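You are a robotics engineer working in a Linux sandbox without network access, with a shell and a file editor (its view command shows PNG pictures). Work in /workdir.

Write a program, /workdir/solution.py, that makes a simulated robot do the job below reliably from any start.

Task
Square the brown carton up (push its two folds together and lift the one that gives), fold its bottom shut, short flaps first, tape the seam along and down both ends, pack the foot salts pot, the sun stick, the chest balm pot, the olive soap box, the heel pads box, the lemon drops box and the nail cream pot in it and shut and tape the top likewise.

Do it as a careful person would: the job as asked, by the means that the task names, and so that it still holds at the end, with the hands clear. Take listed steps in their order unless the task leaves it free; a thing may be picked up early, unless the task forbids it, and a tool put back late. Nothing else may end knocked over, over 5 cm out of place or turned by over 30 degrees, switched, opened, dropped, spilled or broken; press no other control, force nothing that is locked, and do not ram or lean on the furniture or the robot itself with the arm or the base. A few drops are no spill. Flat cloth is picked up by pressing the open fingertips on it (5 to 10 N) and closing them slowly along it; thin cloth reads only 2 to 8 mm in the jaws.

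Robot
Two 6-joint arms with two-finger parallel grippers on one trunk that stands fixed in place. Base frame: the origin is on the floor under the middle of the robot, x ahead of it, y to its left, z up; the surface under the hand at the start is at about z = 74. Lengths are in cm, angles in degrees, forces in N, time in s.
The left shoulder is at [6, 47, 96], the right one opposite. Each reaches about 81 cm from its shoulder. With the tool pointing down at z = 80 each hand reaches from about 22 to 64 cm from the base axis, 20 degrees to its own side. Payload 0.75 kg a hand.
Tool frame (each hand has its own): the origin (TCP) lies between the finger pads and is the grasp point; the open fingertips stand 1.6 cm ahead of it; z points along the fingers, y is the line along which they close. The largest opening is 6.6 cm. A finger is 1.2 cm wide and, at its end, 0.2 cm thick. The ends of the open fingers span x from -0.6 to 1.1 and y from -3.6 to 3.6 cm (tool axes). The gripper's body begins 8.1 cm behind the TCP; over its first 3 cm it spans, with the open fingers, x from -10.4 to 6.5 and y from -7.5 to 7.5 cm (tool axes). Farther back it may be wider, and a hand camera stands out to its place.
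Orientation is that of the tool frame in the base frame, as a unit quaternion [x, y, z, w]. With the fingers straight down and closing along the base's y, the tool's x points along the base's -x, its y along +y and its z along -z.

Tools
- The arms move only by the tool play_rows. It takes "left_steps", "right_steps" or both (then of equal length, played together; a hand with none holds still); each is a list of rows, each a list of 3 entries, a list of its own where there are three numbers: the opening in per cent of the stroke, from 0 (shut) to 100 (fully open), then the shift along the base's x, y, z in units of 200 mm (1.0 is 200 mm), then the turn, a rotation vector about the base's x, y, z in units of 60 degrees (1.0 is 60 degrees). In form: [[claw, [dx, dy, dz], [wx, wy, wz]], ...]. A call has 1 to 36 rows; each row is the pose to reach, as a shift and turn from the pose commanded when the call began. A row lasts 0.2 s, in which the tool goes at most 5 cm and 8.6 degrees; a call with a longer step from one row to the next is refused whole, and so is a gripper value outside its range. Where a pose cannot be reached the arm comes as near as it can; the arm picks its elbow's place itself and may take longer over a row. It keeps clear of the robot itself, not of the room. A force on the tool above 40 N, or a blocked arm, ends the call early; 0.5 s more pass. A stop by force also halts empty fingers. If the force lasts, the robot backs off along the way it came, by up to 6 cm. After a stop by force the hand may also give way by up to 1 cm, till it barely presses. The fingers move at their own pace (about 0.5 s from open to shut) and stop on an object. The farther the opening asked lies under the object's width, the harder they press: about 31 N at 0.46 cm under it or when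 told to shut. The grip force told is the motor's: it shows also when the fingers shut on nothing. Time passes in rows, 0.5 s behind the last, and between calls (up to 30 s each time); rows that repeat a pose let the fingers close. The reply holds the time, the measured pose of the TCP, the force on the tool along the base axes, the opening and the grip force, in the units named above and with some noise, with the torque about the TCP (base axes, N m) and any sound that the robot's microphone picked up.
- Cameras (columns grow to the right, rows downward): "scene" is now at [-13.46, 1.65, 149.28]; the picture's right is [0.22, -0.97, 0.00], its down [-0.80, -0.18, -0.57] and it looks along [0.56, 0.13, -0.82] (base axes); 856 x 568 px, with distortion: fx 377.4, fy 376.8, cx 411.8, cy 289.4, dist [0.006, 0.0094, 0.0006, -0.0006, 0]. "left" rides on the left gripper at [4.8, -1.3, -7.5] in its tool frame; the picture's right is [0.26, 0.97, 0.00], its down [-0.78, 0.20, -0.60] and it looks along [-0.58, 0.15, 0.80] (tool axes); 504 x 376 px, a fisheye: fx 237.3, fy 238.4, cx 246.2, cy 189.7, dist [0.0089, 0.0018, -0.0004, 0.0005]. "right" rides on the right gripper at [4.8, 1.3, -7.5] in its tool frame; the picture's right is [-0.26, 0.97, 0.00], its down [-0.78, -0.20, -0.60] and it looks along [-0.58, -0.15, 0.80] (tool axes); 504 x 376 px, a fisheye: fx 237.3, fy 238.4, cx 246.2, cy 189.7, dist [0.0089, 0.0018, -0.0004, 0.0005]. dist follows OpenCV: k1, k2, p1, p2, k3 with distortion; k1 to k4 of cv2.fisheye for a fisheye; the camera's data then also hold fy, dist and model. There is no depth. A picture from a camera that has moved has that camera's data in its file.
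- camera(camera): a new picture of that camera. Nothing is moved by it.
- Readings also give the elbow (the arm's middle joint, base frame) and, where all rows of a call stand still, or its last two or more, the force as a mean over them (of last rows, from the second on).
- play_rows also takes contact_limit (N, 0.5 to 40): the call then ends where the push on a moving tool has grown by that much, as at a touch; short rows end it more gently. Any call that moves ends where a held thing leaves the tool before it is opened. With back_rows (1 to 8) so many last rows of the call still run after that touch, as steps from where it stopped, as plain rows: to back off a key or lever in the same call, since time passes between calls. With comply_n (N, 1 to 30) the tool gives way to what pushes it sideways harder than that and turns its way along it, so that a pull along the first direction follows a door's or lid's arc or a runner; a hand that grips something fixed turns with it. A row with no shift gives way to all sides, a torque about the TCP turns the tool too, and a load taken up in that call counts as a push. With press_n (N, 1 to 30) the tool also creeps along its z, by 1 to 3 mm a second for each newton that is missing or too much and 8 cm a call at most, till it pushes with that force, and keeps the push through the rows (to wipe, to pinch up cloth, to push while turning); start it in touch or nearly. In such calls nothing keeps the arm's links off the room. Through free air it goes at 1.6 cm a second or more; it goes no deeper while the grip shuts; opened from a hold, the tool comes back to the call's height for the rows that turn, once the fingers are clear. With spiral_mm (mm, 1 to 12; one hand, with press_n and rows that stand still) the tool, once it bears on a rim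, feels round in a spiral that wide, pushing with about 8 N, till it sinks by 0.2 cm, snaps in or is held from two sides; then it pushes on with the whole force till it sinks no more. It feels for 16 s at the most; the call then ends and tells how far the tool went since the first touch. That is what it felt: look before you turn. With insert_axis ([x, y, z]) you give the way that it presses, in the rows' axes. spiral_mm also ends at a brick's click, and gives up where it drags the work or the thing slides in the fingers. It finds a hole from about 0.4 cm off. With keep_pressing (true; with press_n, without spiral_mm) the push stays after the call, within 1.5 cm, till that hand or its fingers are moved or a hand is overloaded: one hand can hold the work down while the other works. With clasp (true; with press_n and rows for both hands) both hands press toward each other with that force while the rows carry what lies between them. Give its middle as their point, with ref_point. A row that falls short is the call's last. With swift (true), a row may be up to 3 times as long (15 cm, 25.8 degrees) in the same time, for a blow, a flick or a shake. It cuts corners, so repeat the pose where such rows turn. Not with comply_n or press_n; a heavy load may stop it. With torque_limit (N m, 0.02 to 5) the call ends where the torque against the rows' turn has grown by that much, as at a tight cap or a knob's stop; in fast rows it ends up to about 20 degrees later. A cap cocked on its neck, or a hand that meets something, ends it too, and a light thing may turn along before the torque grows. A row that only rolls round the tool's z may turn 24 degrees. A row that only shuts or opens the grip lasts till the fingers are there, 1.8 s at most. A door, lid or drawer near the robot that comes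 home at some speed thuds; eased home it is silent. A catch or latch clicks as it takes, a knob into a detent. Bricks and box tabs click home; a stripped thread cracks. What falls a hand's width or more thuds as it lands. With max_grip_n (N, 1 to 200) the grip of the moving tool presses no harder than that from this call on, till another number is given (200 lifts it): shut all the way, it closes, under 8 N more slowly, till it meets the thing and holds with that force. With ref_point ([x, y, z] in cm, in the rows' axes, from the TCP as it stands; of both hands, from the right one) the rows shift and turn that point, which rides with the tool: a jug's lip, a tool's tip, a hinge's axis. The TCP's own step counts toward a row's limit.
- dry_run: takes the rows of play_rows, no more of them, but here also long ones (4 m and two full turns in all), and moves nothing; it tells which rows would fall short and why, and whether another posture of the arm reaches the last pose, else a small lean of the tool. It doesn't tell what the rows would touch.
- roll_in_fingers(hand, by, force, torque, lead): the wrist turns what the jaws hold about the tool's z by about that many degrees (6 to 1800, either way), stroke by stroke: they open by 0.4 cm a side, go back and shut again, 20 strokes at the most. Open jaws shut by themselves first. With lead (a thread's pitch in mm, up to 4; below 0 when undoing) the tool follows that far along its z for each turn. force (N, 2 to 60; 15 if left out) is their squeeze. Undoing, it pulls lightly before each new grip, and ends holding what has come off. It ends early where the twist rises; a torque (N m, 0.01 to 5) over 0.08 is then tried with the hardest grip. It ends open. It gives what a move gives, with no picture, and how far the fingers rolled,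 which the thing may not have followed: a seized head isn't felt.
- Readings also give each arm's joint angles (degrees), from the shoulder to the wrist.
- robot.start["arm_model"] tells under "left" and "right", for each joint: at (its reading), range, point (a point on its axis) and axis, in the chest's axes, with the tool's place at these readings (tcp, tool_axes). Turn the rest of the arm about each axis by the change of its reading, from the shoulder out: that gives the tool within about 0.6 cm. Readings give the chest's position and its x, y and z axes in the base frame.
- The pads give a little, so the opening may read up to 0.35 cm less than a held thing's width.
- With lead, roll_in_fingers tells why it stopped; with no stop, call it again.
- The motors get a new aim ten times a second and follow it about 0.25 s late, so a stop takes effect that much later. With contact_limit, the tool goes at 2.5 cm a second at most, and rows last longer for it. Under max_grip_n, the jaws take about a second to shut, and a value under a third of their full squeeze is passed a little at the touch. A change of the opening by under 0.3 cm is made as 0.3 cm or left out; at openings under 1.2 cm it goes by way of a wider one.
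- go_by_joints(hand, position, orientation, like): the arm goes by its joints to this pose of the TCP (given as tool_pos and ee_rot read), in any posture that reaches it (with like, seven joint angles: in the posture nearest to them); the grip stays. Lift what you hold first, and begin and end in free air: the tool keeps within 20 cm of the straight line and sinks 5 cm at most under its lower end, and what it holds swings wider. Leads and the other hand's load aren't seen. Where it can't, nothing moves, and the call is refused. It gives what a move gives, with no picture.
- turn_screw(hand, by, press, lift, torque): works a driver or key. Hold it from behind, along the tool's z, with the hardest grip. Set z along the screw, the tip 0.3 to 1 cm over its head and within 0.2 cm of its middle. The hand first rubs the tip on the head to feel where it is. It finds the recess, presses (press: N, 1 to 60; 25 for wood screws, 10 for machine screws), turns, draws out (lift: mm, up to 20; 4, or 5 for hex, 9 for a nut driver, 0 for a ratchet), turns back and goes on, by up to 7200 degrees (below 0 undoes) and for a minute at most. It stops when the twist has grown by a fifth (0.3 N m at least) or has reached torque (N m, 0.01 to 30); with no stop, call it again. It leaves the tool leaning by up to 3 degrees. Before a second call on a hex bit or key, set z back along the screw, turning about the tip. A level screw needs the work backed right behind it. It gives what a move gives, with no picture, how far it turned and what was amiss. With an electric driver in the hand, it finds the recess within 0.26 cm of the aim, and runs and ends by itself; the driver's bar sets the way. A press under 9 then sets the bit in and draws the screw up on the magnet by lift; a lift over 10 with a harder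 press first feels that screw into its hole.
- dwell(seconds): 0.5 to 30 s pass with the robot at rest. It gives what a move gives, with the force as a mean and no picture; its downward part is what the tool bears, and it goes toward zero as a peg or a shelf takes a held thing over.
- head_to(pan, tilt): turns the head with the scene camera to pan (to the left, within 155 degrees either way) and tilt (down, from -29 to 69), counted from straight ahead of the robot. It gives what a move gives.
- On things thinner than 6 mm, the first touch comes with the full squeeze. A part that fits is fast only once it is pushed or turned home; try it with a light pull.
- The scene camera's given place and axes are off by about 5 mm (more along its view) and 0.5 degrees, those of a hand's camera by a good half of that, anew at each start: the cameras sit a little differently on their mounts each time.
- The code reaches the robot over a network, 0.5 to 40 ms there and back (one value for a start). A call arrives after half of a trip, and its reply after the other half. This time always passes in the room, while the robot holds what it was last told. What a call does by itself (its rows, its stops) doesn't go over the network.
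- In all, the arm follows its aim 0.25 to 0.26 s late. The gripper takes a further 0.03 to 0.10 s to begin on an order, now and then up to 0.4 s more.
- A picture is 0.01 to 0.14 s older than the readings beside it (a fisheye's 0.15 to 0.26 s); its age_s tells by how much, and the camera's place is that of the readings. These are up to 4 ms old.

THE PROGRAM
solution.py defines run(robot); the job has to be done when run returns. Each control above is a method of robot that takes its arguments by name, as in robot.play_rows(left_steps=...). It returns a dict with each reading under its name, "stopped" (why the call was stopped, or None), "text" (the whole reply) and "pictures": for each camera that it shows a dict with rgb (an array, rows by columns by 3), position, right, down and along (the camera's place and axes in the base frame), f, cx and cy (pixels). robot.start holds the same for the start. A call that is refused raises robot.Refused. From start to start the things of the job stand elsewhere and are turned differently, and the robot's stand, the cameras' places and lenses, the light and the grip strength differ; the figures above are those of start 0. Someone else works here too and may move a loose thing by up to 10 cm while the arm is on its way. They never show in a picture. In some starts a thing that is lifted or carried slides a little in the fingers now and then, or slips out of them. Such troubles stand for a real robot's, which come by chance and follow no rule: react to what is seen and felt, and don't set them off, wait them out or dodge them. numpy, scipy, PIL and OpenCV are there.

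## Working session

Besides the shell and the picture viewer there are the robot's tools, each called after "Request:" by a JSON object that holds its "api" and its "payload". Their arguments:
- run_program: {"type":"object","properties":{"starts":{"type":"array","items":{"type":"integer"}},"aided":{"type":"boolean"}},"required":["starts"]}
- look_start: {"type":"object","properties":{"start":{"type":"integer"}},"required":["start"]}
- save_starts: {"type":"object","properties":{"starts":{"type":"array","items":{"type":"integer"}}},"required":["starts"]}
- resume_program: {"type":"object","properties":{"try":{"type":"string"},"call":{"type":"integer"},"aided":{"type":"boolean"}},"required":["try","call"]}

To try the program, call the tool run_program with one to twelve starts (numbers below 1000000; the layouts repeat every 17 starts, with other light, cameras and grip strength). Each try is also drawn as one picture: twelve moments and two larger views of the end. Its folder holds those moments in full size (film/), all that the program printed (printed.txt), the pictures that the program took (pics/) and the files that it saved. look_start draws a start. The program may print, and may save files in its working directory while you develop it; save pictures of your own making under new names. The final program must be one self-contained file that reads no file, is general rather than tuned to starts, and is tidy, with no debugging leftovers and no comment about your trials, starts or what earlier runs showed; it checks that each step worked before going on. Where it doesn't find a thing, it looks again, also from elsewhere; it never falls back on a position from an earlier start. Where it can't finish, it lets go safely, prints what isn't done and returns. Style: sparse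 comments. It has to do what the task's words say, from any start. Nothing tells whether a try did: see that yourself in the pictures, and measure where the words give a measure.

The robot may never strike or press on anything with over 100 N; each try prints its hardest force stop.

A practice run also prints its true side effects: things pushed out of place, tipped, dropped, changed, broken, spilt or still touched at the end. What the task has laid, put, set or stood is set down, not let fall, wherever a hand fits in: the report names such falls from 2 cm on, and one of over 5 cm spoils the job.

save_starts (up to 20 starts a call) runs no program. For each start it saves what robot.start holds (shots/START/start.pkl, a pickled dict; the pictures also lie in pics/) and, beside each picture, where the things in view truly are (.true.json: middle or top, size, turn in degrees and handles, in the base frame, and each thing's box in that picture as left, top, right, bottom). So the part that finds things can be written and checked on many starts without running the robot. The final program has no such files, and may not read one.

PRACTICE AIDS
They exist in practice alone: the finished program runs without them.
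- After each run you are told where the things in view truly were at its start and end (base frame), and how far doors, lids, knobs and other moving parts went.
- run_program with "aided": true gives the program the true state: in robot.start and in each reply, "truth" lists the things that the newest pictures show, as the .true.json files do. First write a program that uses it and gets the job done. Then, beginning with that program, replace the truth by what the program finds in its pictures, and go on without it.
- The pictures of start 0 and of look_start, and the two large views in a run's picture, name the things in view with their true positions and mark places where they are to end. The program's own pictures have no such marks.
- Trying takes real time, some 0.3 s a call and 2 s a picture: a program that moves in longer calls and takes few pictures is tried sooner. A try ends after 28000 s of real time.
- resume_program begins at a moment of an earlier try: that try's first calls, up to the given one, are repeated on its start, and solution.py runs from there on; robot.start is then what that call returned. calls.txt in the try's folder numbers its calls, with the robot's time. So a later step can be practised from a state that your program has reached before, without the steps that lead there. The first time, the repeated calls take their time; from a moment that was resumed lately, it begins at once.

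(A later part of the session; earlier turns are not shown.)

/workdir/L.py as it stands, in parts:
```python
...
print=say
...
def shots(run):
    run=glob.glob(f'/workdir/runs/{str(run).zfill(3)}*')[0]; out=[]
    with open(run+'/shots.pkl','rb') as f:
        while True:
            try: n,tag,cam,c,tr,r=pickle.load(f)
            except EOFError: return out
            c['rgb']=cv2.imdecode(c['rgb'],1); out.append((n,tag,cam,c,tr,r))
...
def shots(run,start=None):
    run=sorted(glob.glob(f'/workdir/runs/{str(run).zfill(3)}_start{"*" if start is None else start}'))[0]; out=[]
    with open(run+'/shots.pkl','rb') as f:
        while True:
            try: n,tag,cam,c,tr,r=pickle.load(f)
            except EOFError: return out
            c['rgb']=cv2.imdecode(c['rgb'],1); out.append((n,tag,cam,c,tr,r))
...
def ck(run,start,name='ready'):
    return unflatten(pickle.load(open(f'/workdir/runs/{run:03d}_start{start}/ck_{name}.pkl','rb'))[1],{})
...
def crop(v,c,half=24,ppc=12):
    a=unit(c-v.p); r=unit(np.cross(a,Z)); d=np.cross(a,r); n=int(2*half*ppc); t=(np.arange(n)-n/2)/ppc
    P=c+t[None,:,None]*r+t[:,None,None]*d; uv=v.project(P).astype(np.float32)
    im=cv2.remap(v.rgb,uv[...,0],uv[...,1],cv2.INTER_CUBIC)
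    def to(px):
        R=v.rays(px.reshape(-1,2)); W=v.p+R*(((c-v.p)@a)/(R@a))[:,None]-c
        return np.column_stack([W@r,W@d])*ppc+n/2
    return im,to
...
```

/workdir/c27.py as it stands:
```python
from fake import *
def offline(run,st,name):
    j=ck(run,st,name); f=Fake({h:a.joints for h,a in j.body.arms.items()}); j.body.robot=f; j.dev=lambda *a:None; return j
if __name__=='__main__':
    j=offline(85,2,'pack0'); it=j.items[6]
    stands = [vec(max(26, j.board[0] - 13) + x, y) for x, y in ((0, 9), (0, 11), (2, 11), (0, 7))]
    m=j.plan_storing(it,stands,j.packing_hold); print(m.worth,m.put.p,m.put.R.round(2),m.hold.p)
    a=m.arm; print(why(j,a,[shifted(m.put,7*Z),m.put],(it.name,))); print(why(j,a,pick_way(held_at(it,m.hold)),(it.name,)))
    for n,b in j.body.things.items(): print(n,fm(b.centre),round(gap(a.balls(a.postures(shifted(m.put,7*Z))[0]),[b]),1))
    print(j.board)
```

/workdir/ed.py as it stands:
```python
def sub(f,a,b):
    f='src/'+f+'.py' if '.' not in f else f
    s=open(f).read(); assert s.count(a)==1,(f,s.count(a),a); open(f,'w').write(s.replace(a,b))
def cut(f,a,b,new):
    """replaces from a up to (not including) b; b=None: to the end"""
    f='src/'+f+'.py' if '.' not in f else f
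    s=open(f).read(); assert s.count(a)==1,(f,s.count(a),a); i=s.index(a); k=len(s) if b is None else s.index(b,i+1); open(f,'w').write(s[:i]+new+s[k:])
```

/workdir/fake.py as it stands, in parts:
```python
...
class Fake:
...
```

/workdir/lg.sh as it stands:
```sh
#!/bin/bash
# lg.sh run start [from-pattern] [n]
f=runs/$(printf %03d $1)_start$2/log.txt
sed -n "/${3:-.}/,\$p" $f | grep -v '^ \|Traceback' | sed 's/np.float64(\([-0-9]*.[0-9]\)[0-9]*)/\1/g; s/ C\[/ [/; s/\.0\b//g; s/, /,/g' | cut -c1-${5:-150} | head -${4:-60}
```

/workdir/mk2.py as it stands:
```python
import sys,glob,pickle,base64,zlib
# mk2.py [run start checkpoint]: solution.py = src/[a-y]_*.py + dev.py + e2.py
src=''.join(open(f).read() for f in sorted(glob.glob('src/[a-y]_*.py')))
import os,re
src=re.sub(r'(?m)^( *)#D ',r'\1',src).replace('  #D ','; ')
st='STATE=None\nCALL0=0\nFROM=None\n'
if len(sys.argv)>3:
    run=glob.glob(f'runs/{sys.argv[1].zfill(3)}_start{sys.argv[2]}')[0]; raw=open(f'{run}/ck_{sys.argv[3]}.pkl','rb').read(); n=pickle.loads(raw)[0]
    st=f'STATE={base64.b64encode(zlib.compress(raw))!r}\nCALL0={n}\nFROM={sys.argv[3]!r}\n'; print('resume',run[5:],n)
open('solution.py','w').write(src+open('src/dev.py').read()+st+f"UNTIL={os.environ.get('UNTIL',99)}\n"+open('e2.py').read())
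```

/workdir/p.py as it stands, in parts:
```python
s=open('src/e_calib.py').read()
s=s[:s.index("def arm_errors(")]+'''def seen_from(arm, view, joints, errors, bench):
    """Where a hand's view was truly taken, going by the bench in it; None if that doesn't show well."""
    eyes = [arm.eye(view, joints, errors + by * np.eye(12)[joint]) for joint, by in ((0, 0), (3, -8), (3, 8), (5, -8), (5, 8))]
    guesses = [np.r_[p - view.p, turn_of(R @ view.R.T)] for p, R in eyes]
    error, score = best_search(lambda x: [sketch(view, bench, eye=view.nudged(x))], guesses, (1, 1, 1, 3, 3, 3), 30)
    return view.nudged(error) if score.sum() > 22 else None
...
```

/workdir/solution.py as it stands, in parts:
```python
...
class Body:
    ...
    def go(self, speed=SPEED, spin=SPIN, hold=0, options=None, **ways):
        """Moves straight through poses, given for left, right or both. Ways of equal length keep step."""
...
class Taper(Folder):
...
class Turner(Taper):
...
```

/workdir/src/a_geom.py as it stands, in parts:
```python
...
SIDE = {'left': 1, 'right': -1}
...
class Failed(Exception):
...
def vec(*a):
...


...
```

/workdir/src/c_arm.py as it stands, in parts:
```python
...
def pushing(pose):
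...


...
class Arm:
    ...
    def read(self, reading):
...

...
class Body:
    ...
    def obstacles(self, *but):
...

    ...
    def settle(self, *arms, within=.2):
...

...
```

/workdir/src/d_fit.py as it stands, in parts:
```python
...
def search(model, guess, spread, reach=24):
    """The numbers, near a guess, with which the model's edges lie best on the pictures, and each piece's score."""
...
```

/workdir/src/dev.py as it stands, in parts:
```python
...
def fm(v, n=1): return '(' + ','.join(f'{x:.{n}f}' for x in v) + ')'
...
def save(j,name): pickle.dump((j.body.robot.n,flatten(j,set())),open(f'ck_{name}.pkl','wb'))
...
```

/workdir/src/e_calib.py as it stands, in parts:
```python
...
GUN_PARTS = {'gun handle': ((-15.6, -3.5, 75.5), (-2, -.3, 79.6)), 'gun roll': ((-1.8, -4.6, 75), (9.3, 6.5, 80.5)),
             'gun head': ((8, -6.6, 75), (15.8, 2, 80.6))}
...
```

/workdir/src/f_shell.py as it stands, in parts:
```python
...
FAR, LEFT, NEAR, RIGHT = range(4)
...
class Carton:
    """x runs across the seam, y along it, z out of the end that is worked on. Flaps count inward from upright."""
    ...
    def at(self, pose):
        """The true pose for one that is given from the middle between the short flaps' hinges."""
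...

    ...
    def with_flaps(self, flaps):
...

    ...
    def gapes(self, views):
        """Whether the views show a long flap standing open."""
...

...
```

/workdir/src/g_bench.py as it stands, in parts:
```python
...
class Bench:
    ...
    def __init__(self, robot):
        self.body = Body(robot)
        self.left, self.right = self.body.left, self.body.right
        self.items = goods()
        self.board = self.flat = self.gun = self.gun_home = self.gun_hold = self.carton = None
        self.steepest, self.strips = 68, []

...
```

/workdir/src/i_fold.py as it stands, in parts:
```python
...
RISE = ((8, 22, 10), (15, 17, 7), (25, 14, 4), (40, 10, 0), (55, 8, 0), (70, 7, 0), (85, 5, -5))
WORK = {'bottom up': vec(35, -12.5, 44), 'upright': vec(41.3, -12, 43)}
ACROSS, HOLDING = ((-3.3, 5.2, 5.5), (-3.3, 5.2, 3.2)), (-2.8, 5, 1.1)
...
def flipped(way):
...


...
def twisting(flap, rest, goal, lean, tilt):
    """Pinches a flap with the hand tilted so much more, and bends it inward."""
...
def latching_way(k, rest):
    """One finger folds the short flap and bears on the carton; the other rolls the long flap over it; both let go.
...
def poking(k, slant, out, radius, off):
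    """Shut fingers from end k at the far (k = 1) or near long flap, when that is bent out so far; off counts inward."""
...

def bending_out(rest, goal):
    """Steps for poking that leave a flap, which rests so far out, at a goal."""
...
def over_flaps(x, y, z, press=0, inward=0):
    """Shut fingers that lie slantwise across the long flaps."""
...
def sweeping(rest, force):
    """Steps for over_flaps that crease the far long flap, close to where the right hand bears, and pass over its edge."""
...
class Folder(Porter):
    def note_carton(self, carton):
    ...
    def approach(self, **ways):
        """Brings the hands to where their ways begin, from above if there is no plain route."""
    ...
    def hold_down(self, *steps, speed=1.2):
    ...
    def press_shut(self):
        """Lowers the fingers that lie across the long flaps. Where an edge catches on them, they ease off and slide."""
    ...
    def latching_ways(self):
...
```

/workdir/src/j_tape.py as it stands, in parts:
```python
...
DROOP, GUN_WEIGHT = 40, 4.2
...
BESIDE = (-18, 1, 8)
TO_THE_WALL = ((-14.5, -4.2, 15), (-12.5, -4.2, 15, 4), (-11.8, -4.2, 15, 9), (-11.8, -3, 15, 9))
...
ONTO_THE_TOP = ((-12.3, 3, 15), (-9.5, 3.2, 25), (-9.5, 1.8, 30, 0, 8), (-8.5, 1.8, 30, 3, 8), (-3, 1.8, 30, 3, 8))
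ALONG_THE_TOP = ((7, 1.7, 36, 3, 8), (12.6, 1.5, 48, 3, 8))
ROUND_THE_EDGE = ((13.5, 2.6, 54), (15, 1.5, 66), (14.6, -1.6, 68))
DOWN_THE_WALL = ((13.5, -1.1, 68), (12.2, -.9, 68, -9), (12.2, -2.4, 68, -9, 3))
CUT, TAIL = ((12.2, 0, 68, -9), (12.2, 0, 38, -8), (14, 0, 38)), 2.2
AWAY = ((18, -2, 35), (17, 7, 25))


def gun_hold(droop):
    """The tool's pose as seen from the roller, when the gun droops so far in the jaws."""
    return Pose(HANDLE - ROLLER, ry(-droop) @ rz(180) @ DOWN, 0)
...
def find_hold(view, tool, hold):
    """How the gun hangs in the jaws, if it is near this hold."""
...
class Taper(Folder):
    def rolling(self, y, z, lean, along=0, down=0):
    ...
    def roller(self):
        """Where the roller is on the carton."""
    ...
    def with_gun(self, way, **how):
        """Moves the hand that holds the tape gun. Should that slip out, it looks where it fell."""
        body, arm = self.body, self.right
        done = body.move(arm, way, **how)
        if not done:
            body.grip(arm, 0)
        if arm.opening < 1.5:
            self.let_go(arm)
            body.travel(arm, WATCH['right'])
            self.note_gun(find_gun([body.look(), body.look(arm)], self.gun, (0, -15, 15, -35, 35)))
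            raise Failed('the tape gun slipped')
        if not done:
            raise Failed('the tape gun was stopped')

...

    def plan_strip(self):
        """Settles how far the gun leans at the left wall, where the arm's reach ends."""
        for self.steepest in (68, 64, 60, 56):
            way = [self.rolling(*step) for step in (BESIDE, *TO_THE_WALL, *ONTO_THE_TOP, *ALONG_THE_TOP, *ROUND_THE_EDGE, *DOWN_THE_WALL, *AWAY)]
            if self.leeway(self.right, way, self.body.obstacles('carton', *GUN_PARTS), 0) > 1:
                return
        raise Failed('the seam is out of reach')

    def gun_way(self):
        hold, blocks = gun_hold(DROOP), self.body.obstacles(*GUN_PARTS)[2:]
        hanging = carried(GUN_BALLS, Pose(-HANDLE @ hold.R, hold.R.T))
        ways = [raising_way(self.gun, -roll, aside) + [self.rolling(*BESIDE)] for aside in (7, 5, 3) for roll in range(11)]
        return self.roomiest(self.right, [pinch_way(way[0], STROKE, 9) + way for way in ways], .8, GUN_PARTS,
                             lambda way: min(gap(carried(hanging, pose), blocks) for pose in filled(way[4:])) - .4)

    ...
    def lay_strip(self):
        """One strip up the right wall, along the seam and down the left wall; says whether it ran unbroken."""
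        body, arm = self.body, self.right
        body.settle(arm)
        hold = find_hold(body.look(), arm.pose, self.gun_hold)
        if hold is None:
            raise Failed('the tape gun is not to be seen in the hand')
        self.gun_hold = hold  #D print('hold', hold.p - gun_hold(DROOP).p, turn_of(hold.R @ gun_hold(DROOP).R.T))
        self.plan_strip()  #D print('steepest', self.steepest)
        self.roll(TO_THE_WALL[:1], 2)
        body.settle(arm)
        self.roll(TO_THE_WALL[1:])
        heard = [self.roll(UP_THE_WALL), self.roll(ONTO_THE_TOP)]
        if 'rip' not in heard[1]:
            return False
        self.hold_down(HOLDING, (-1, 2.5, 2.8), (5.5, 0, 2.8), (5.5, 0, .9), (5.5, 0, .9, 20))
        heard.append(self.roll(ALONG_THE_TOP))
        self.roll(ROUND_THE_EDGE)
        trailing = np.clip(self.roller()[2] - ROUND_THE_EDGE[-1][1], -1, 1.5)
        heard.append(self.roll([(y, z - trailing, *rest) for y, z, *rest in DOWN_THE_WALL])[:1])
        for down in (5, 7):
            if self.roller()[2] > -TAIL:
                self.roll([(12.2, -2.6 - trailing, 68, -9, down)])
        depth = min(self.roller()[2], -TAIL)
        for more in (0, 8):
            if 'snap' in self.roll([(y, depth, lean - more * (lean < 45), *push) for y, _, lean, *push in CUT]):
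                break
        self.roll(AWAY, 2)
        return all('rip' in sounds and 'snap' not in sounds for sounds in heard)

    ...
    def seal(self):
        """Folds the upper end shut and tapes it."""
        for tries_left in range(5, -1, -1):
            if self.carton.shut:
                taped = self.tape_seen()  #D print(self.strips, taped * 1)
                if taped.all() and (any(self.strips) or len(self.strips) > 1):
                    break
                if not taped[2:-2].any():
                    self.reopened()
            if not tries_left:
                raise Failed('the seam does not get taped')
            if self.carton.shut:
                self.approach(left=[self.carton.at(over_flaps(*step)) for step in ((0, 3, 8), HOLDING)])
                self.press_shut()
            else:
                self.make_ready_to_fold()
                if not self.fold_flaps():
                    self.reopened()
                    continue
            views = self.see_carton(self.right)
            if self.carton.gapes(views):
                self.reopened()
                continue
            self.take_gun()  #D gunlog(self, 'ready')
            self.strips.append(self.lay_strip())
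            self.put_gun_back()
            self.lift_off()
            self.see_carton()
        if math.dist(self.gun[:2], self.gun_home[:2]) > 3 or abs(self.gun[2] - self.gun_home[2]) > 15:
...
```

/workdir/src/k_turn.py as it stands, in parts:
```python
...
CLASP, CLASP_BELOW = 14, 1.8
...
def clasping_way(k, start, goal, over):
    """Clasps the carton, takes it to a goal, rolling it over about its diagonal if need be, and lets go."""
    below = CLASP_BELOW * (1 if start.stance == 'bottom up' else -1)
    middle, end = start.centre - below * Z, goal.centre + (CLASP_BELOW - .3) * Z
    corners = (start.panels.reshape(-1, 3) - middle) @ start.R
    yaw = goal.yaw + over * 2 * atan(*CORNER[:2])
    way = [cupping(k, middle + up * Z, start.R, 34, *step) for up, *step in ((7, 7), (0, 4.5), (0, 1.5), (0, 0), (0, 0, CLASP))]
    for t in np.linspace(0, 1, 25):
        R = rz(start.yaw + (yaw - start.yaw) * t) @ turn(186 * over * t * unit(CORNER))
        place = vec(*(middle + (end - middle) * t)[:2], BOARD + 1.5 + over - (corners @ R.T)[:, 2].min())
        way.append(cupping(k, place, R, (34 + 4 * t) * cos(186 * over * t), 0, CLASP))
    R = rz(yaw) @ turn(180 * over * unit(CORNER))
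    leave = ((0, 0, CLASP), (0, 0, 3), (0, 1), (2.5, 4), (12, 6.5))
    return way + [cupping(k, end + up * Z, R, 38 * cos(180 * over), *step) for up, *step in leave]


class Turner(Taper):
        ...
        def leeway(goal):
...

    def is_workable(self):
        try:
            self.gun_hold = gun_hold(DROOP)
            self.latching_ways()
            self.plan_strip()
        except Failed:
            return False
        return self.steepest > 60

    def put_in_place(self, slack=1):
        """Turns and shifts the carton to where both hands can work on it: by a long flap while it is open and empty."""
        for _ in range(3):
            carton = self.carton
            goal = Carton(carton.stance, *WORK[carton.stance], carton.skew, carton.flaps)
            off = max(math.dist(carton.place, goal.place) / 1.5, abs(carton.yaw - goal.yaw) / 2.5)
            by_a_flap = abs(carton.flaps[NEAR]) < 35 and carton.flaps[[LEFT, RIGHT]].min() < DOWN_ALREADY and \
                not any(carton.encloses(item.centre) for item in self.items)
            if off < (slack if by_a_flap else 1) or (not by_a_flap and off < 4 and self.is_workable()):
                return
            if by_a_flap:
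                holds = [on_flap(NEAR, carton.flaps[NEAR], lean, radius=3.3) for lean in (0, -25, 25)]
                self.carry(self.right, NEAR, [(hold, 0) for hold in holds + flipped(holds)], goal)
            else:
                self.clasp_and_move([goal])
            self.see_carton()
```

View /workdir/v/a.png

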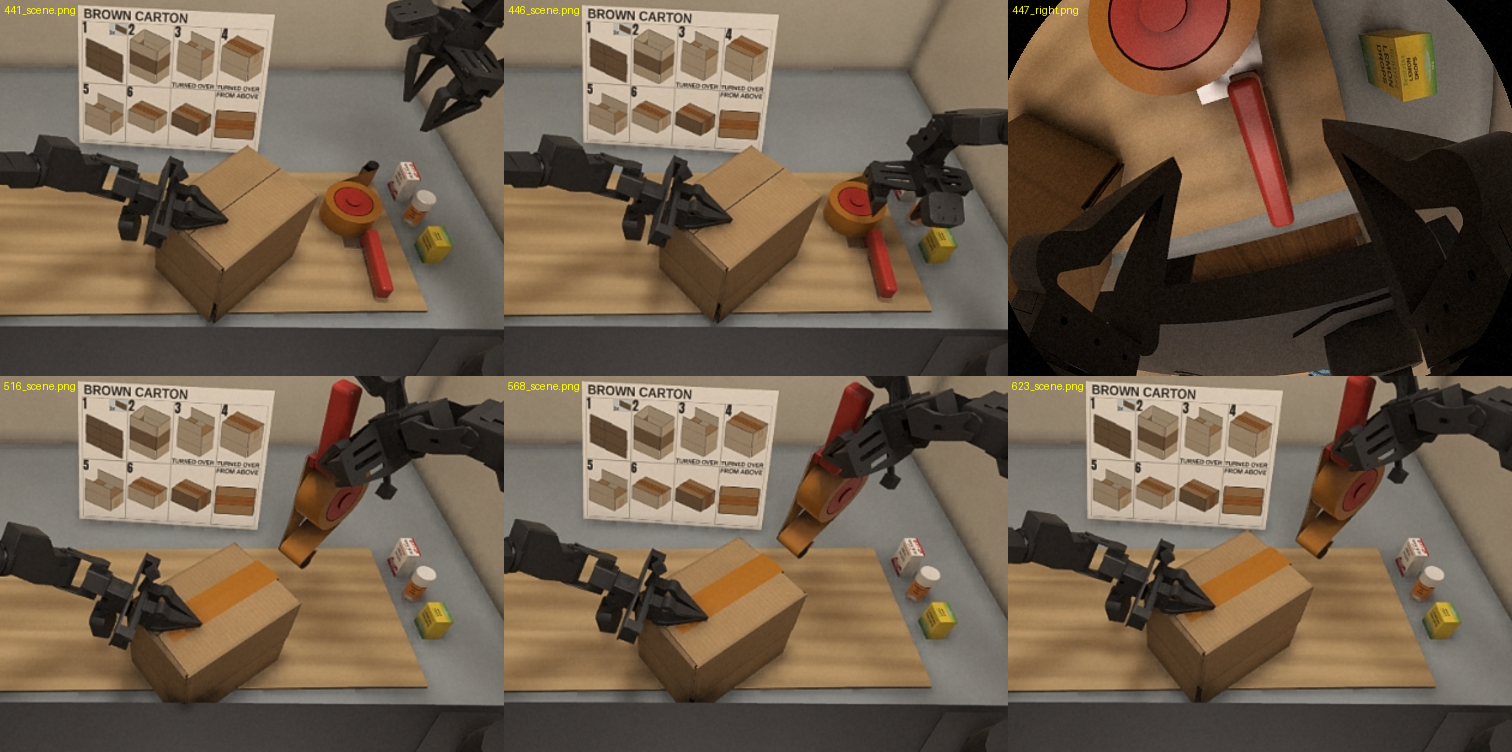

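```bash
cd /workdir && cat > /tmp/q.py <<'EOF'
from L import *
S=[s for s in shots(115,25) if s[0] in (496,497,498)]
print([(s[0],s[1],s[2]) for s in S])
a=Image.open('runs/114_start25/pics/455_scene.png').convert('RGB').crop((420,80,700,360)).resize((700,700),Image.BICUBIC)
b=Image.fromarray(S[-1][3]['rgb']).crop((420,80,700,360)).resize((700,700),Image.BICUBIC)
M=Image.new('RGB',(1400,700)); M.paste(a,(0,0)); M.paste(b,(700,0)); M.save('v/a.png')
EOF
cp /tmp/q.py q.py && python q.py
```

```text
[(496, 'ready', 'scene'), (498, 'ready', 'scene')]
```

View /workdir/v/a.png

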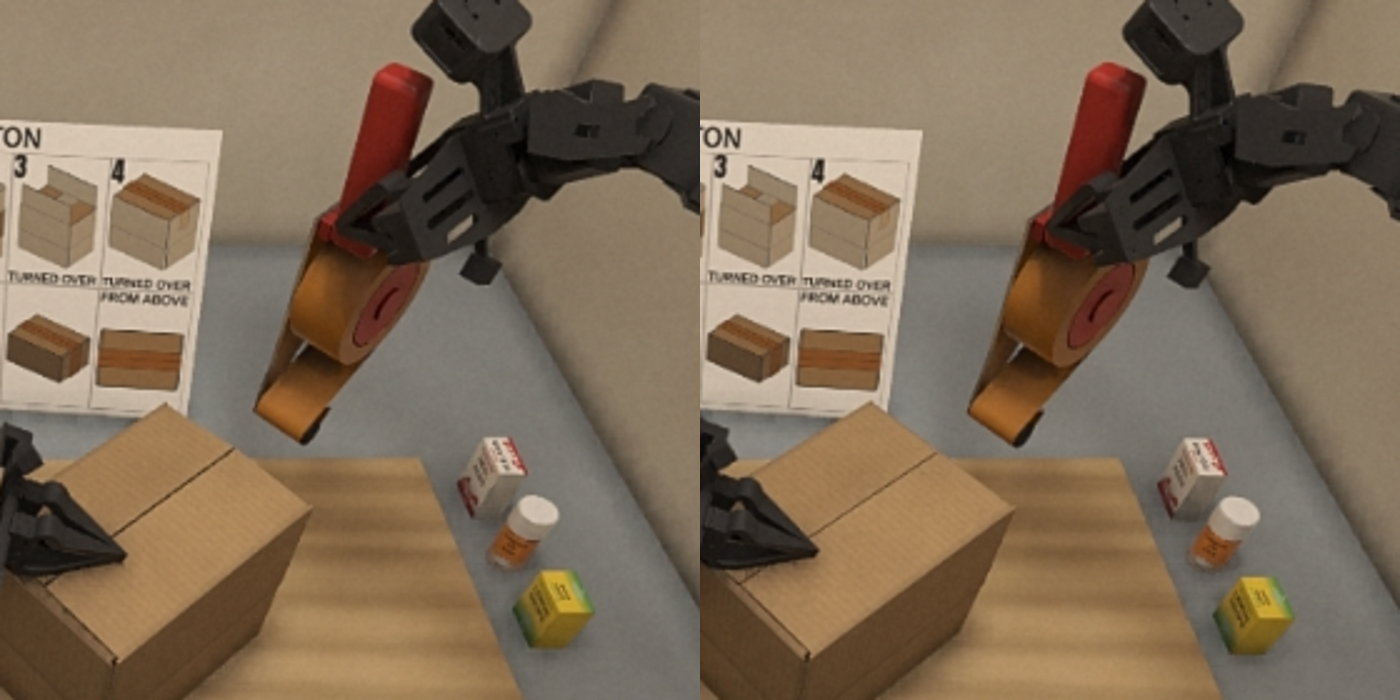

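```bash
cd /workdir && grep -h "^STOP" runs/1[01]*_start*/log.txt | sed 's/STOP [0-9]* //; s/row [0-9]*/row N/; s/at [0-9]* N/at X N/' | sort | uniq -c | sort -rn | head; grep -l "gun slipped" runs/*/log.txt; cat > q.py <<'EOF'
from L import *
import re
j=ck(115,25,'s4')
from fake import Fake
j.body.robot=Fake()
j.gun_hold=gun_hold(DROOP); j.gun_hold=j.gun_hold._replace(p=j.gun_hold.p+(-.7,0,-.2))
for stance in ('bottom up','upright'):
    W=WORK[stance]; print(stance,W)
    for dx,dy in ((0,0),(1.5,0),(-1.5,0),(0,1.5),(0,-1.5),(1.5,1.5),(1.5,-1.5),(3,0)):
        row=''
        for dyaw in range(-14,15,2):
            j.note_carton(Carton(stance,W[0]+dx,W[1]+dy,W[2]+dyaw,0,(90,)*4))
            try: j.plan_strip(); row+=f' {j.steepest}'
            except Failed: row+=' --'
        print(f'{dx:5} {dy:5}',row)
for f in sorted(sum((glob.glob(f'runs/{r}_start*/log.txt') for r in (107,109,112,113,115)),[])):
    L=open(f).read().split('\n'); print(f[5:-8],*[re.search(r'seen \(([^,]*,[^,]*,[^,]*)',L[i-1])[1] for i,l in enumerate(L) if l.startswith('gapes') and 'seen' in L[i-1]])
EOF
python q.py
```

```text
     14 stopped in row N (left hand): the force on the tool passed its limit at X N (the readings are from after the stop); the commanded pose is now the mea
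     13 stopped in row N (right hand): the force on the tool passed its limit at X N (the readings are from after the stop); the commanded pose is now the me
      9 stopped in row N (right hand): the held thing left the tool; the commanded pose is now the measured one
      5 stopped in row N (right hand): the force on the tool passed its limit at X N (the readings are from after the stop); the commanded pose is now the m
      3 stopped in row N (left hand): the arm was blocked (hand on the other arm); the commanded pose is now the measured one
      2 stopped in row N (left hand): the held thing left the tool; the commanded pose is now the measured one
      2 stopped in row N (left hand): the force on the tool passed its limit at X N (the readings are from after the stop); the commanded pose is now the me
      1 stopped in row N (right hand): the force on the tool changed by as much as was asked; the commanded pose now lies on the row's line, as far along as 
      1 stopped in row N (left hand): the force on the tool passed its limit at X N (the readings are from after the stop) (hand on the other arm); the comma
      1 stopped in row N (left hand): the force on the tool changed by as much as was asked; the commanded pose now lies on the row's line, as far along as th
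bottom up [ 35.  -12.5  44. ]
    0     0  -- -- -- -- 60 68 68 68 68 68 68 68 68 68 68
  1.5     0  -- -- -- -- 60 68 68 68 68 68 68 68 68 68 68
 -1.5     0  -- -- -- -- 56 68 68 68 68 68 68 68 68 68 68
    0   1.5  -- -- -- -- -- 56 68 68 68 68 68 68 68 68 68
    0  -1.5  -- -- -- 60 68 68 68 68 68 68 68 68 68 68 68
  1.5   1.5  -- -- -- -- -- 56 68 68 68 68 68 68 68 68 68
  1.5  -1.5  -- -- 56 60 68 68 68 68 68 68 68 68 68 68 68
    3     0  -- -- -- -- 60 68 68 68 68 68 68 68 68 68 68
upright [ 41.3 -12.   43. ]
    0     0  -- -- -- 56 60 64 68 68 68 68 68 68 68 68 68
  1.5     0  -- -- -- 56 60 68 68 68 68 68 68 68 68 68 68
 -1.5     0  -- -- -- 56 60 64 68 68 68 68 68 68 68 68 68
    0   1.5  -- -- -- -- 56 60 64 68 68 68 68 68 68 68 68
    0  -1.5  -- -- 56 64 68 68 68 68 68 68 68 68 68 68 68
  1.5   1.5  -- -- -- -- 56 60 64 68 68 68 68 68 68 68 68
  1.5  -1.5  -- -- 56 64 68 68 68 68 68 68 68 68 68 68 68
    3     0  -- -- -- 56 60 68 68 68 68 68 68 68 68 68 68
107_start10 36.5,-11.8,44.7 34.5,-12.6,43.4 41.8,-11.8,44.9
107_start12 33.5,-14.2,53.2 41.8,-11.4,44.4 41.8,-11.3,44.5
107_start13 35.3,-12.7,48.2 41.5,-11.8,44.7
107_start14 35.2,-13.3,50.1 42.9,-10.2,37.4
107_start15 35.1,-12.6,48.0 41.5,-12.2,42.8
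107_start7 35.8,-12.2,45.5 41.7,-11.3,46.1
109_start0 34.6,-13.8,48.2 41.6,-12.3,44.1
109_start13 35.3,-13.0,48.3 41.9,-12.2,44.8
109_start16 37.9,-10.5,44.4 41.9,-11.3,43.4
109_start7 35.4,-11.9,46.7 41.9,-11.5,45.7
109_start8 34.2,-12.6,49.4 41.8,-11.9,45.0
109_start9
112_start16 35.6,-13.4,41.6
113_start11 35.9,-13.6,45.2 41.7,-11.9,45.0
113_start18 36.1,-13.4,41.2 41.2,-11.9,45.3
113_start19 37.1,-12.7,39.7 40.6,-12.7,43.7 41.4,-13.5,44.4 38.5,-11.7,43.2
113_start20 37.1,-12.9,41.2 41.9,-12.0,45.6
113_start21 35.2,-13.4,42.1 41.1,-12.2,45.6
113_start9 35.8,-13.8,41.2 41.9,-11.6,44.8
115_start25 36.3,-13.5,38.8
```

```bash
cd /workdir && cat > q.py <<'EOF'
from L import *
j=ck(115,25,'s4')
from fake import Fake
j.body.robot=Fake()
W=WORK['bottom up']
def best(arm,ways): 
    B=j.body.obstacles('carton'); return max(j.leeway(arm,w,B,-2) for w in ways)
for dx,dy in ((0,0),(1.2,0),(-1.2,0),(0,1.2),(0,-1.2)):
    print(dx,dy)
    for yaw in (41,44,47,50,53):
        c=Carton('bottom up',W[0]+dx,W[1]+dy,yaw,3,(0,25,0,25)); j.note_carton(c); r=[]
        for arm in (j.left,j.right):
            way=[c.at(p) for p in latching_way(arm.sign,25)]; r.append(best(arm,(way,flipped(way))))
        way=[c.at(over_flaps(*s)) for s in sweeping(0,9)+list(ACROSS)+[HOLDING]]; r.append(best(j.left,[way]))
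        for flap in (LEFT,RIGHT):
            ways=[twisting(flap,0,22,lean,tilt) for tilt in (10,20,30) for lean in (0,-14,14,-25,25)]
            ways=[[c.at(p) for p in e] for w in ways for e in (w,flipped(w))]; r.append(best(j.right,ways))
        for arm in (j.left,j.right):
            o=[[c.at(poking(arm.sign,s,*st)) for st in bending_out(0,4)] for s in ((55,-30),(45,-40),(50,-15),(60,0),(40,-20))]
            r.append(best(arm,o+[flipped(w) for w in o]))
        c=c.with_flaps((90,)*4); j.note_carton(c); B=j.body.obstacles('carton')
        r.append(max(min(j.leeway(j.body.arms[s],clasping_way(k,c,Carton('upright',x,y,gy),True),B,-.5) for s,k in SIDE.items()) for gy in (0,-10,-20,-30) for x,y in ((39,-7),(39,-2),(36,-4))))
        print('  ',yaw,fm(r))
EOF
time python q.py
```

```text
0 0
   41 (5.5,1.8,3.5,6.2,6.5,6.4,6.7,2.4)
   44 (5.6,1.3,3.8,6.3,6.4,6.6,6.7,2.1)
   47 (5.7,0.8,4.1,6.3,6.4,6.5,6.6,1.9)
   50 (5.3,-1.0,4.4,6.3,6.3,6.5,6.6,1.7)
   53 (5.0,-1.0,4.7,6.4,6.3,6.6,6.6,1.7)
1.2 0
   41 (5.4,1.7,3.1,6.2,6.5,6.2,6.7,2.5)
   44 (5.6,1.1,3.5,6.3,6.4,6.3,6.6,2.4)
   47 (5.6,0.6,3.8,6.3,6.4,6.4,6.6,2.1)
   50 (5.3,-1.0,4.1,6.4,6.3,6.5,6.6,1.9)
   53 (4.9,-1.0,4.4,6.4,6.3,6.6,6.5,1.7)
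-1.2 0
   41 (5.5,2.0,3.8,6.2,6.5,6.6,6.7,2.1)
   44 (5.6,1.5,4.1,6.2,6.4,6.5,6.7,1.9)
   47 (5.7,1.1,4.4,6.3,6.4,6.5,6.6,1.7)
   50 (5.4,0.5,4.6,6.3,6.4,6.5,6.6,1.7)
   53 (5.0,-1.0,4.9,6.4,6.3,6.6,6.6,1.7)
0 1.2
   41 (5.4,2.0,3.8,6.2,6.5,6.6,6.7,2.4)
   44 (5.6,1.5,4.1,6.2,6.5,6.5,6.7,2.1)
   47 (5.7,1.0,4.4,6.3,6.4,6.5,6.6,1.9)
   50 (5.7,-1.0,4.7,6.3,6.4,6.4,6.6,1.7)
   53 (5.3,-1.0,4.9,6.4,6.3,6.5,6.6,1.7)
0 -1.2
   41 (5.5,1.7,3.1,6.2,6.5,6.1,6.7,2.4)
   44 (5.6,1.2,3.5,6.3,6.4,6.2,6.7,2.1)
   47 (5.3,0.7,3.8,6.3,6.4,6.3,6.6,1.9)
   50 (4.9,-1.0,4.1,6.3,6.3,6.4,6.6,1.7)
   53 (4.6,-1.0,4.4,6.4,6.3,6.4,6.6,1.7)
real	0m25.824s
user	0m25.862s
sys	0m0.062s
```

```bash
cd /workdir && grep -n "^STOP" runs/113_start19/log.txt | cut -c1-120; cat c59.py; N=$(grep "^STOP" runs/113_start19/log.txt | head -1 | cut -d' ' -f2); python c59.py 113 19 $((N-3)) $((N+4)) left
```

```text
541:STOP 4419 stopped in row 10 (right hand): the force on the tool passed its limit at 63 N (the readings are from afte
542:STOP 4420 stopped in row 3 (right hand): the force on the tool passed its limit at 49 N (the readings are from after
from c27 import *
import sys
run,st,a,b=map(int,sys.argv[1:5]); side=sys.argv[5] if len(sys.argv)>5 else None
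j=ck(run,st,'s1')
for n,stp,row in forces(run,st):
    if a<=n<=b:
        for h,q,e,f,t,p in row:
            if side and h!=side: continue
            arm=j.body.arms[h]; P=arm.pose_at(q)
            print(n,h,fm(q,0),fm(e),fm(f,0),fm(P.p),'z',fm(P.R[:,2],2),'x',fm(P.R[:,0],2),'STOP' if stp else '')
4416 left (49,44,90,103,46,48) (0.2,2.4,1.8,-2.0,-1.2,-0.3) (0,-2,30) (34.9,-6.1,86.3) z (-0.12,-0.94,-0.32) x (-0.05,-0.32,0.95) 
4419 left (49,44,90,103,46,48) (0.2,2.5,1.7,-1.9,-1.1,-0.4) (-2,3,1) (34.9,-6.1,86.3) z (-0.12,-0.94,-0.33) x (-0.05,-0.32,0.95) STOP
4420 left (49,44,90,103,46,48) (-0.0,-1.1,-0.5,0.5,0.3,-0.7) (-1,1,0) (34.9,-6.1,86.3) z (-0.12,-0.94,-0.33) x (-0.05,-0.32,0.94) STOP
4421 left (49,44,90,103,46,48) (-0.0,-1.1,-0.5,0.4,0.3,-0.7) (-1,1,-1) (34.9,-6.1,86.3) z (-0.12,-0.94,-0.33) x (-0.04,-0.32,0.94) 
4422 left (49,44,90,103,46,48) (-0.0,-1.1,-0.5,0.4,0.3,-0.7) (-0,-0,-0) (34.9,-6.1,86.3) z (-0.12,-0.94,-0.33) x (-0.04,-0.32,0.94) 
4423 left (49,44,90,103,46,48) (-0.0,-1.1,-0.5,0.4,0.3,-0.7) (-0,1,-0) (34.9,-6.1,86.3) z (-0.12,-0.94,-0.33) x (-0.04,-0.32,0.94) 
```

```bash
cd /workdir && cat > /tmp/p.py <<'EOF'
from ed import *
sub('i_fold',"'bottom up': vec(35, -12.5, 44)","'bottom up': vec(34.8, -12.8, 45)")
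cut('j_tape',"    def plan_strip(self):","    def gun_way(self):",'''    def seam_in_reach(self):
        """Also settles how far the gun leans at the left wall, where the arm's reach ends."""
        steps = BESIDE, *TO_THE_WALL, *ONTO_THE_TOP, *ALONG_THE_TOP, *ROUND_THE_EDGE, *DOWN_THE_WALL, *AWAY
        for self.steepest in (68, 64, 60, 56):
            if self.leeway(self.right, [self.rolling(*step) for step in steps], self.body.obstacles('carton', *GUN_PARTS), 0) > 1:
                return True
        return False

''')
sub('j_tape',"""        body, arm = self.body, self.right
        body.settle(arm)
        hold = find_hold(""","""        body, arm = self.body, self.right
        if not (pushing(self.left.aim) or self.press_shut()):
            raise Failed('the flaps are not held down')
        body.settle(arm)
        hold = find_hold(""")
sub('j_tape',"""        self.plan_strip()  #D print('steepest', self.steepest)
""","""        if not self.seam_in_reach():
            raise Failed('the seam is out of reach')
        #D print('steepest', self.steepest)
""")
sub('j_tape',"""        if 'rip' not in heard[1]:
            return False
        self.hold_down(HOLDING, (-1, 2.5, 2.8), (5.5, 0, 2.8), (5.5, 0, .9), (5.5, 0, .9, 20))
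""","""        if 'rip' not in heard[1] or not self.hold_down(*BESIDE_THE_SEAM):
            return False
""")
sub('j_tape',"AWAY = ((18, -2, 35), (17, 7, 25))\n","AWAY = ((18, -2, 35), (17, 7, 25))\n\n# Steps for over_flaps that make room for the roller.\nBESIDE_THE_SEAM = (HOLDING, (-1, 2.5, 2.8), (5.5, 0, 2.8), (5.5, 0, .9), (5.5, 0, .9, 20))\n")
sub('j_tape',"""            if self.carton.shut:
                self.approach(left=""","""            if self.carton.shut:
                self.put_in_place()
                self.approach(left=""")
sub('j_tape',"if self.carton.gapes(views):","if self.carton.gapes(views) or not self.seam_in_reach():")
sub('g_bench',"self.gun_home = self.gun_hold = self.carton = None\n        self.steepest, self.strips = 68, []","self.gun_home = self.carton = None\n        self.gun_hold, self.steepest, self.strips = gun_hold(DROOP), 68, []")
sub('k_turn',"goal.centre + (CLASP_BELOW - .3) * Z","goal.centre + ((below if over else -below) - .3) * Z")
cut('k_turn',"    def is_workable(self):","    def put_in_place(self",'''    def is_workable(self):
        try:
            self.latching_ways()
        except Failed:
            return False
        return self.seam_in_reach() and self.steepest > 60

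''')
sub('k_turn',"            if off < (slack if by_a_flap else 1) or (not by_a_flap and off < 4 and self.is_workable()):","            if off < (slack if by_a_flap else 4) and (off < .5 or (by_a_flap and slack > 1) or self.is_workable()):")
EOF
python /tmp/p.py && sed -n '/def put_in_place/,$p' src/k_turn.py && grep -n "put_in_place\|plan_strip" src/*.py
```

```text
    def put_in_place(self, slack=1):
        """Turns and shifts the carton to where both hands can work on it: by a long flap while it is open and empty."""
        for _ in range(3):
            carton = self.carton
            goal = Carton(carton.stance, *WORK[carton.stance], carton.skew, carton.flaps)
            off = max(math.dist(carton.place, goal.place) / 1.5, abs(carton.yaw - goal.yaw) / 2.5)
            by_a_flap = abs(carton.flaps[NEAR]) < 35 and carton.flaps[[LEFT, RIGHT]].min() < DOWN_ALREADY and \
                not any(carton.encloses(item.centre) for item in self.items)
            if off < (slack if by_a_flap else 4) and (off < .5 or (by_a_flap and slack > 1) or self.is_workable()):
                return
            if by_a_flap:
                holds = [on_flap(NEAR, carton.flaps[NEAR], lean, radius=3.3) for lean in (0, -25, 25)]
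                self.carry(self.right, NEAR, [(hold, 0) for hold in holds + flipped(holds)], goal)
            else:
                self.clasp_and_move([goal])
            self.see_carton()
src/i_fold.py:379:        self.put_in_place(3)
src/i_fold.py:388:        self.put_in_place()
src/j_tape.py:211:                self.put_in_place()
src/k_turn.py:83:    def put_in_place(self, slack=1):
src/l_pack.py:46:        self.put_in_place()
```

```bash
cd /workdir && cat > /tmp/p.py <<'EOF'
from ed import *
sub('k_turn',"def put_in_place(self, slack=1):","def put_in_place(self, roughly=False):")
sub('k_turn',"""            if off < (slack if by_a_flap else 4) and (off < .5 or (by_a_flap and slack > 1) or self.is_workable()):
""","""            if off < (3 if roughly and by_a_flap else .6) or (off < (1 if by_a_flap else 4) and self.is_workable()):
""")
sub('i_fold',"self.put_in_place(3)","self.put_in_place(roughly=True)")
EOF
python /tmp/p.py && ls runs/115_start25/ck_* | tr '\n' ' ' && UNTIL=6 python mk2.py 115 25 c533 && cat >> solution.py <<'EOF'
_restore=restore
def restore(b,r):
    j=_restore(b,r); j.strips=[False]; return j
_w=Turner.is_workable; CNT=[0]
def w(j):
    CNT[0]+=1; return CNT[0]>1 and _w(j)
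Turner.is_workable=w
_tg=Taper.take_gun
def tg(j):
    _tg(j)
    j.body.go(left=j.carton.at(over_flaps(*HOLDING[:2],1.3)))
Taper.take_gun=tg
EOF
```

```text
runs/115_start25/ck_c102.pkl runs/115_start25/ck_c127.pkl runs/115_start25/ck_c151.pkl runs/115_start25/ck_c172.pkl runs/115_start25/ck_c206.pkl runs/115_start25/ck_c226.pkl runs/115_start25/ck_c339.pkl runs/115_start25/ck_c383.pkl runs/115_start25/ck_c405.pkl runs/115_start25/ck_c426.pkl runs/115_start25/ck_c442.pkl runs/115_start25/ck_c533.pkl runs/115_start25/ck_c80.pkl runs/115_start25/ck_s1.pkl runs/115_start25/ck_s2.pkl runs/115_start25/ck_s3.pkl runs/115_start25/ck_s4.pkl runs/115_start25/ck_s5.pkl resume 115_start25 533
```

Request:
{"api": "resume_program", "payload": {"try": "115_start25", "call": 533, "aided": true}}

```text
start 25: the program ran to its end; ended at 1006 s after 143 calls; force stops 0; side effects: none; picture: runs/116_start25/film.png
truly, at the start (base frame, cm): foot salts pot middle [64.7, 23.3, 77.7], turned 23.0 degrees; brown carton inside top [36.6, 6.1, 82.7], turned -89.0 degrees; sun stick middle [55.3, -23.6, 78.8], turned -44.0 degrees; chest balm pot middle [57.1, 0.1, 77.0], turned -83.0 degrees; olive soap box middle [39.2, 20.6, 78.6], turned -152.0 degrees; heel pads box middle [66.7, -36.7, 77.5], turned 65.0 degrees; lemon drops box middle [29.4, -25.5, 77.9], turned 26.0 degrees; nail cream pot middle [37.3, 30.8, 77.4], turned 126.0 degrees; brown carton back bottom flap middle [32.5, -9.0, 76.0], turned to 0.0 degrees (shut 90.0, open 0.0); brown carton back wall middle [41.3, -8.8, 76.0], turned to 178.0 degrees (shut 90.0, open 0.0); packing board middle [41.2, -1.3, 74.4], turned -89.0 degrees; brown carton back top flap middle [50.2, -8.7,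 76.0], turned to 0.0 degrees (shut 90.0, open 0.0); brown carton front bottom flap middle [32.2, 6.0, 75.1], turned to 0.0 degrees (shut 90.0, open 0.0); brown carton left bottom flap middle [32.5, 9.5, 75.7], turned to 0.0 degrees (shut 90.0, open 0.0); brown carton left wall middle [41.0, 9.7, 75.7], turned to 2.0 degrees (shut 90.0, open 0.0); brown carton front top flap middle [50.0, 6.3, 75.1], turned to 0.0 degrees (shut 90.0, open 0.0)
truly, at the end (base frame, cm): brown carton middle [46.0, -7.0, 80.1], turned -91.0 degrees; foot salts pot middle [51.8, 40.8, 78.6], turned 75.0 degrees; sun stick middle [45.6, -52.8, 77.9], turned -135.0 degrees; chest balm pot middle [43.5, 40.7, 77.0], turned -69.0 degrees; olive soap box middle [35.5, 40.7, 78.6], turned 1.0 degrees; heel pads box middle [53.3, -52.7, 77.5], turned -1.0 degrees; lemon drops box middle [37.0, -52.9, 77.0], turned 0.0 degrees; nail cream pot middle [27.4, 40.3, 77.4], turned -114.0 degrees; brown carton left top flap middle [38.5, 4.3, 88.6], turned to -0.0 degrees (shut 90.0, open 0.0); brown carton right top flap middle [38.1, -18.0, 88.6], turned to 0.0 degrees (shut 90.0, open 0.0); red tape gun middle [42.8, -40.3, 77.8], turned -1.0 degrees; brown carton left wall middle [38.5, 4.3, 80.1], turned to 90.0 degrees (shut 90.0, open 0.0); brown carton back top flap middle [30.6, -6.7, 89.0], turned to 0.7 degrees (shut 90.0, open 0.0); brown carton right wall middle [38.1, -18.0, 80.1], turned to 90.0 degrees (shut 90.0, open 0.0); brown carton front top flap middle [45.9, -7.0, 89.0], turned to 0.3 degrees (shut 90.0, open 0.0); brown carton left bottom flap middle [38.4, 0.5, 75.5], turned to 89.9 degrees (shut 90.0, open 0.0)
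truly, parts that move: brown carton back bottom flap turns from 90 (shut) to 0 (open) degrees: 0 at the start, -8.6 to 90.3 on the way, 90.3 at the end; brown carton back wall turns from 90 (shut) to 0 (open) degrees: 178 at the start, 45 to 178 on the way, 90 at the end; brown carton back top flap turns from 90 (shut) to 0 (open) degrees: 0 at the start, -0.3 to 5.5 on the way, 0.7 at the end; brown carton front bottom flap turns from 90 (shut) to 0 (open) degrees: 0 at the start, -2.3 to 90.3 on the way, 90.1 at the end; brown carton left bottom flap turns from 90 (shut) to 0 (open) degrees: 0 at the start, 0 to 112 on the way, 89.9 at the end; brown carton left wall turns from 90 (shut) to 0 (open) degrees: 2 at the start, 2 to 135 on the way, 90 at the end; brown carton front top flap turns from 90 (shut) to 0 (open) degrees: 0 at the start, -2.1 to 2.8 on the way, 0.3 at the end; brown carton left top flap turns from 90 (shut) to 0 (open) degrees: 0 at the start, 0 to 0 on the way, -0 at the end
STOP 580 stopped in row 11 (right hand): the held thing left the tool; the commanded pose is now th
Once more: the tape gun slipped.
stage 6 call 676 cpu 9
```

```bash
cd /workdir && ./lg.sh 116 25 . 50 180
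```

```text
== folding and taping its bottom
[False] [1 1 1 1 1 1 1 1 1 1 1 1 1]
clasped -0.31145304624401504
548 clasp l(-0.1,-0.4,0.6)o6.6 r(0.3,-0,-0.1)o6.6 a=90 lb=90 rb=90 [29.6,-18.5,87.6] y-50 t90
550 rolled l(-0.2,-0.6,0.7)o6.6 r(0.2,-0.2,-0.1)o6.6 a=90 lb=90 rb=90 [28.9,-18.9,89.1] y-44 t90
552 down l(-0,-0.4,0.9)o6.6 r(0.3,-0,0.2)o6.6 a=90 lb=90 rb=90 [29.1,-18.8,87.5] y-43 t90
554 free l(-0.1,-0.3,-0.2)o6.5 r(-0.2,-0.1,-0.2)o6.6 a=90 bb=90 fb=90 lb=90 rb=90 [28.9,-18.7,87.5] y-44 t90
561 seen (34.9,-13.2,46.1,-0.5,90,90,90,90) 101 | a=90 bb=90 fb=90 lb=90 rb=90 [28.9,-18.7,87.5] y-44 t90
568 lowered l(-0,0.3,-0.6)o0 r(-0,-0.1,-0.4)o6.6 a=90 bb=90 fb=90 lb=90 rb=90 [28.9,-18.7,87.5] y-44 t90
570 down l(-0,0.3,-0.6)o0 r(-0,-0.1,-0.4)o6.6 a=90 bb=90 fb=90 lb=90 rb=90 [28.9,-18.7,87.5] y-44 t90
572 seen (35,-13.3,46.3,-0.5,90,90,90,90) 65 | a=90 bb=90 fb=90 lb=90 rb=90 [28.9,-18.7,87.5] y-44 t90
gapes -0.3722251345519869
gun [ 43.84 -40.21  -0.36] [ 43.33 -40.31  -1.28]
STOP 580 stopped in row 11 (right hand): the held thing left the tool; the commanded pose is now the measured one
Once more: the tape gun slipped.
gun [ 40.78 -39.87  -6.56] [ 40.73 -39.82  -6.64]
601 ready read(-0.2,-17.7,0.6) true(-0.4,-17.9,-0.7) lean7 side-1 droop40 box(-0.4,0.6) bb=90 fb=90 lb=90
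604 lowered l(-0,0.1,-0.6)o0 r(-0.1,0.1,-0.4)o2.2 a=90 bb=90 fb=90 lb=90 rb=90 [28.9,-18.7,87.5] y-44 t90
606 down l(-0,0.1,-0.6)o0 r(-0.1,0.1,-0.2)o2.2 a=90 bb=90 fb=90 lb=90 rb=90 [28.9,-18.7,87.5] y-44 t90
hold [-1.03  0.04 -0.  ] [-0.   -0.07 -0.04]
steepest 68
610 (-14.5,-4.2,15) read(0.3,-14.5,-4.1) true(0.1,-14.5,-4.4) lean15 side0 droop40 box(-0.4,0.6) bb=90 fb=90 lb=90
612 (-11.8,-3,15,9) read(-0.2,-10,-3.4) true(-0.3,-12.8,-3.8) lean19 side-1 droop39 box(-0.7,0.7) bb=90 fb=90 lb=90 rip
614 (-12.5,1,15,3) read(-0.2,-11.5,0.5) true(0,-12.7,-0.1) lean16 side-0 droop40 box(-0.7,0.7) bb=90 fb=90 lb=90 rip
616 (-3,1.8,30,3,8) read(-0.2,-2.4,1.5) true(-0.4,-4.5,1.7) lean35 side-0 droop40 box(-0.6,0.6) bb=90 fb=90 lb=90 rip rip
619 (12.6,1.5,48,3,8) read(-0.7,15.4,-0.6) true(-0.7,15.3,-1.4) lean39 side0 droop41 box(-0.5,0.7) bb=90 fb=90 lb=90 rip rip rip rip
621 (14.6,-1.6,68) read(0.4,14.7,-0.7) true(0.4,14.2,-1.4) lean65 side1 droop41 box(-0.5,0.7) bb=90 fb=90 lb=90
623 (12.2,-3.3,68,-9,3) read(0.4,12.1,-2.3) true(0.5,12.5,-4.4) lean61 side1 droop41 box(-0.5,0.7) bb=90 fb=90 lb=90 rip
625 (14,-2.2,38) read(-0,13.9,-1.7) true(-0.7,16.1,-3.5) lean29 side-1 droop39 box(-0.5,0.7) bb=90 fb=90 lb=90 snap
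627 (17,7,25) read(0.1,16.8,7.4) true(0.2,18.1,6.4) lean20 side1 droop41 box(-0.5,0.7) bb=90 fb=90 lb=90
629 (-18,1,8) read(-0.1,-17.9,1.3) true(0.8,-17.6,0.5) lean6 side3 droop43 box(-0.5,0.7) bb=90 fb=90 lb=90
643 seen (34.9,-13,46.2,-0.9,90,90,90,90) 105 | a=90 bb=90 fb=90 lb=90 rb=90 [28.9,-18.5,87.5] y-43 t90
[False,True] [1 1 1 1 1 1 1 1 1 1 1 1 1]
== turning it over
clasped -0.28510613003383867
660 clasp l(-0,-0.4,0.7)o6.6 r(0.2,-0.1,-0.1)o6.6 a=90 lb=90 lt=-0 rb=90 rt=0 [29.2,-19,87.6] y-43 t90
663 rolled l(0.5,-0.1,0.3)o6.6 r(0,-0.1,0.5)o6.6 a=90 ft=0 lb=90 lt=-0 rb=90 rt=0 [46,-7.3,83.5] y-92 t83
665 down l(0.4,0.1,0.1)o6.6 r(-0.1,-0,0.2)o6.6 a=90 bt=1 lb=90 lt=-0 rb=90 rt=0 [46.1,-7,80.4] y-92 t90
667 free l(-0.4,-0.2,0)o6.6 r(-0,-0.1,-0)o6.6 a=90 bt=1 ft=0 lt=-0 rb=90 rt=0 [46,-7,80.1] y-91 t90
676 seen (38.9,-6.9,-0.5,0,0.8,0,0.7,0.7) 114 | a=90 bt=1 fb=90 ft=0 lb=90 lt=-0 rb=90 rt=0 [46,-7,80.1] y-91 t90
```

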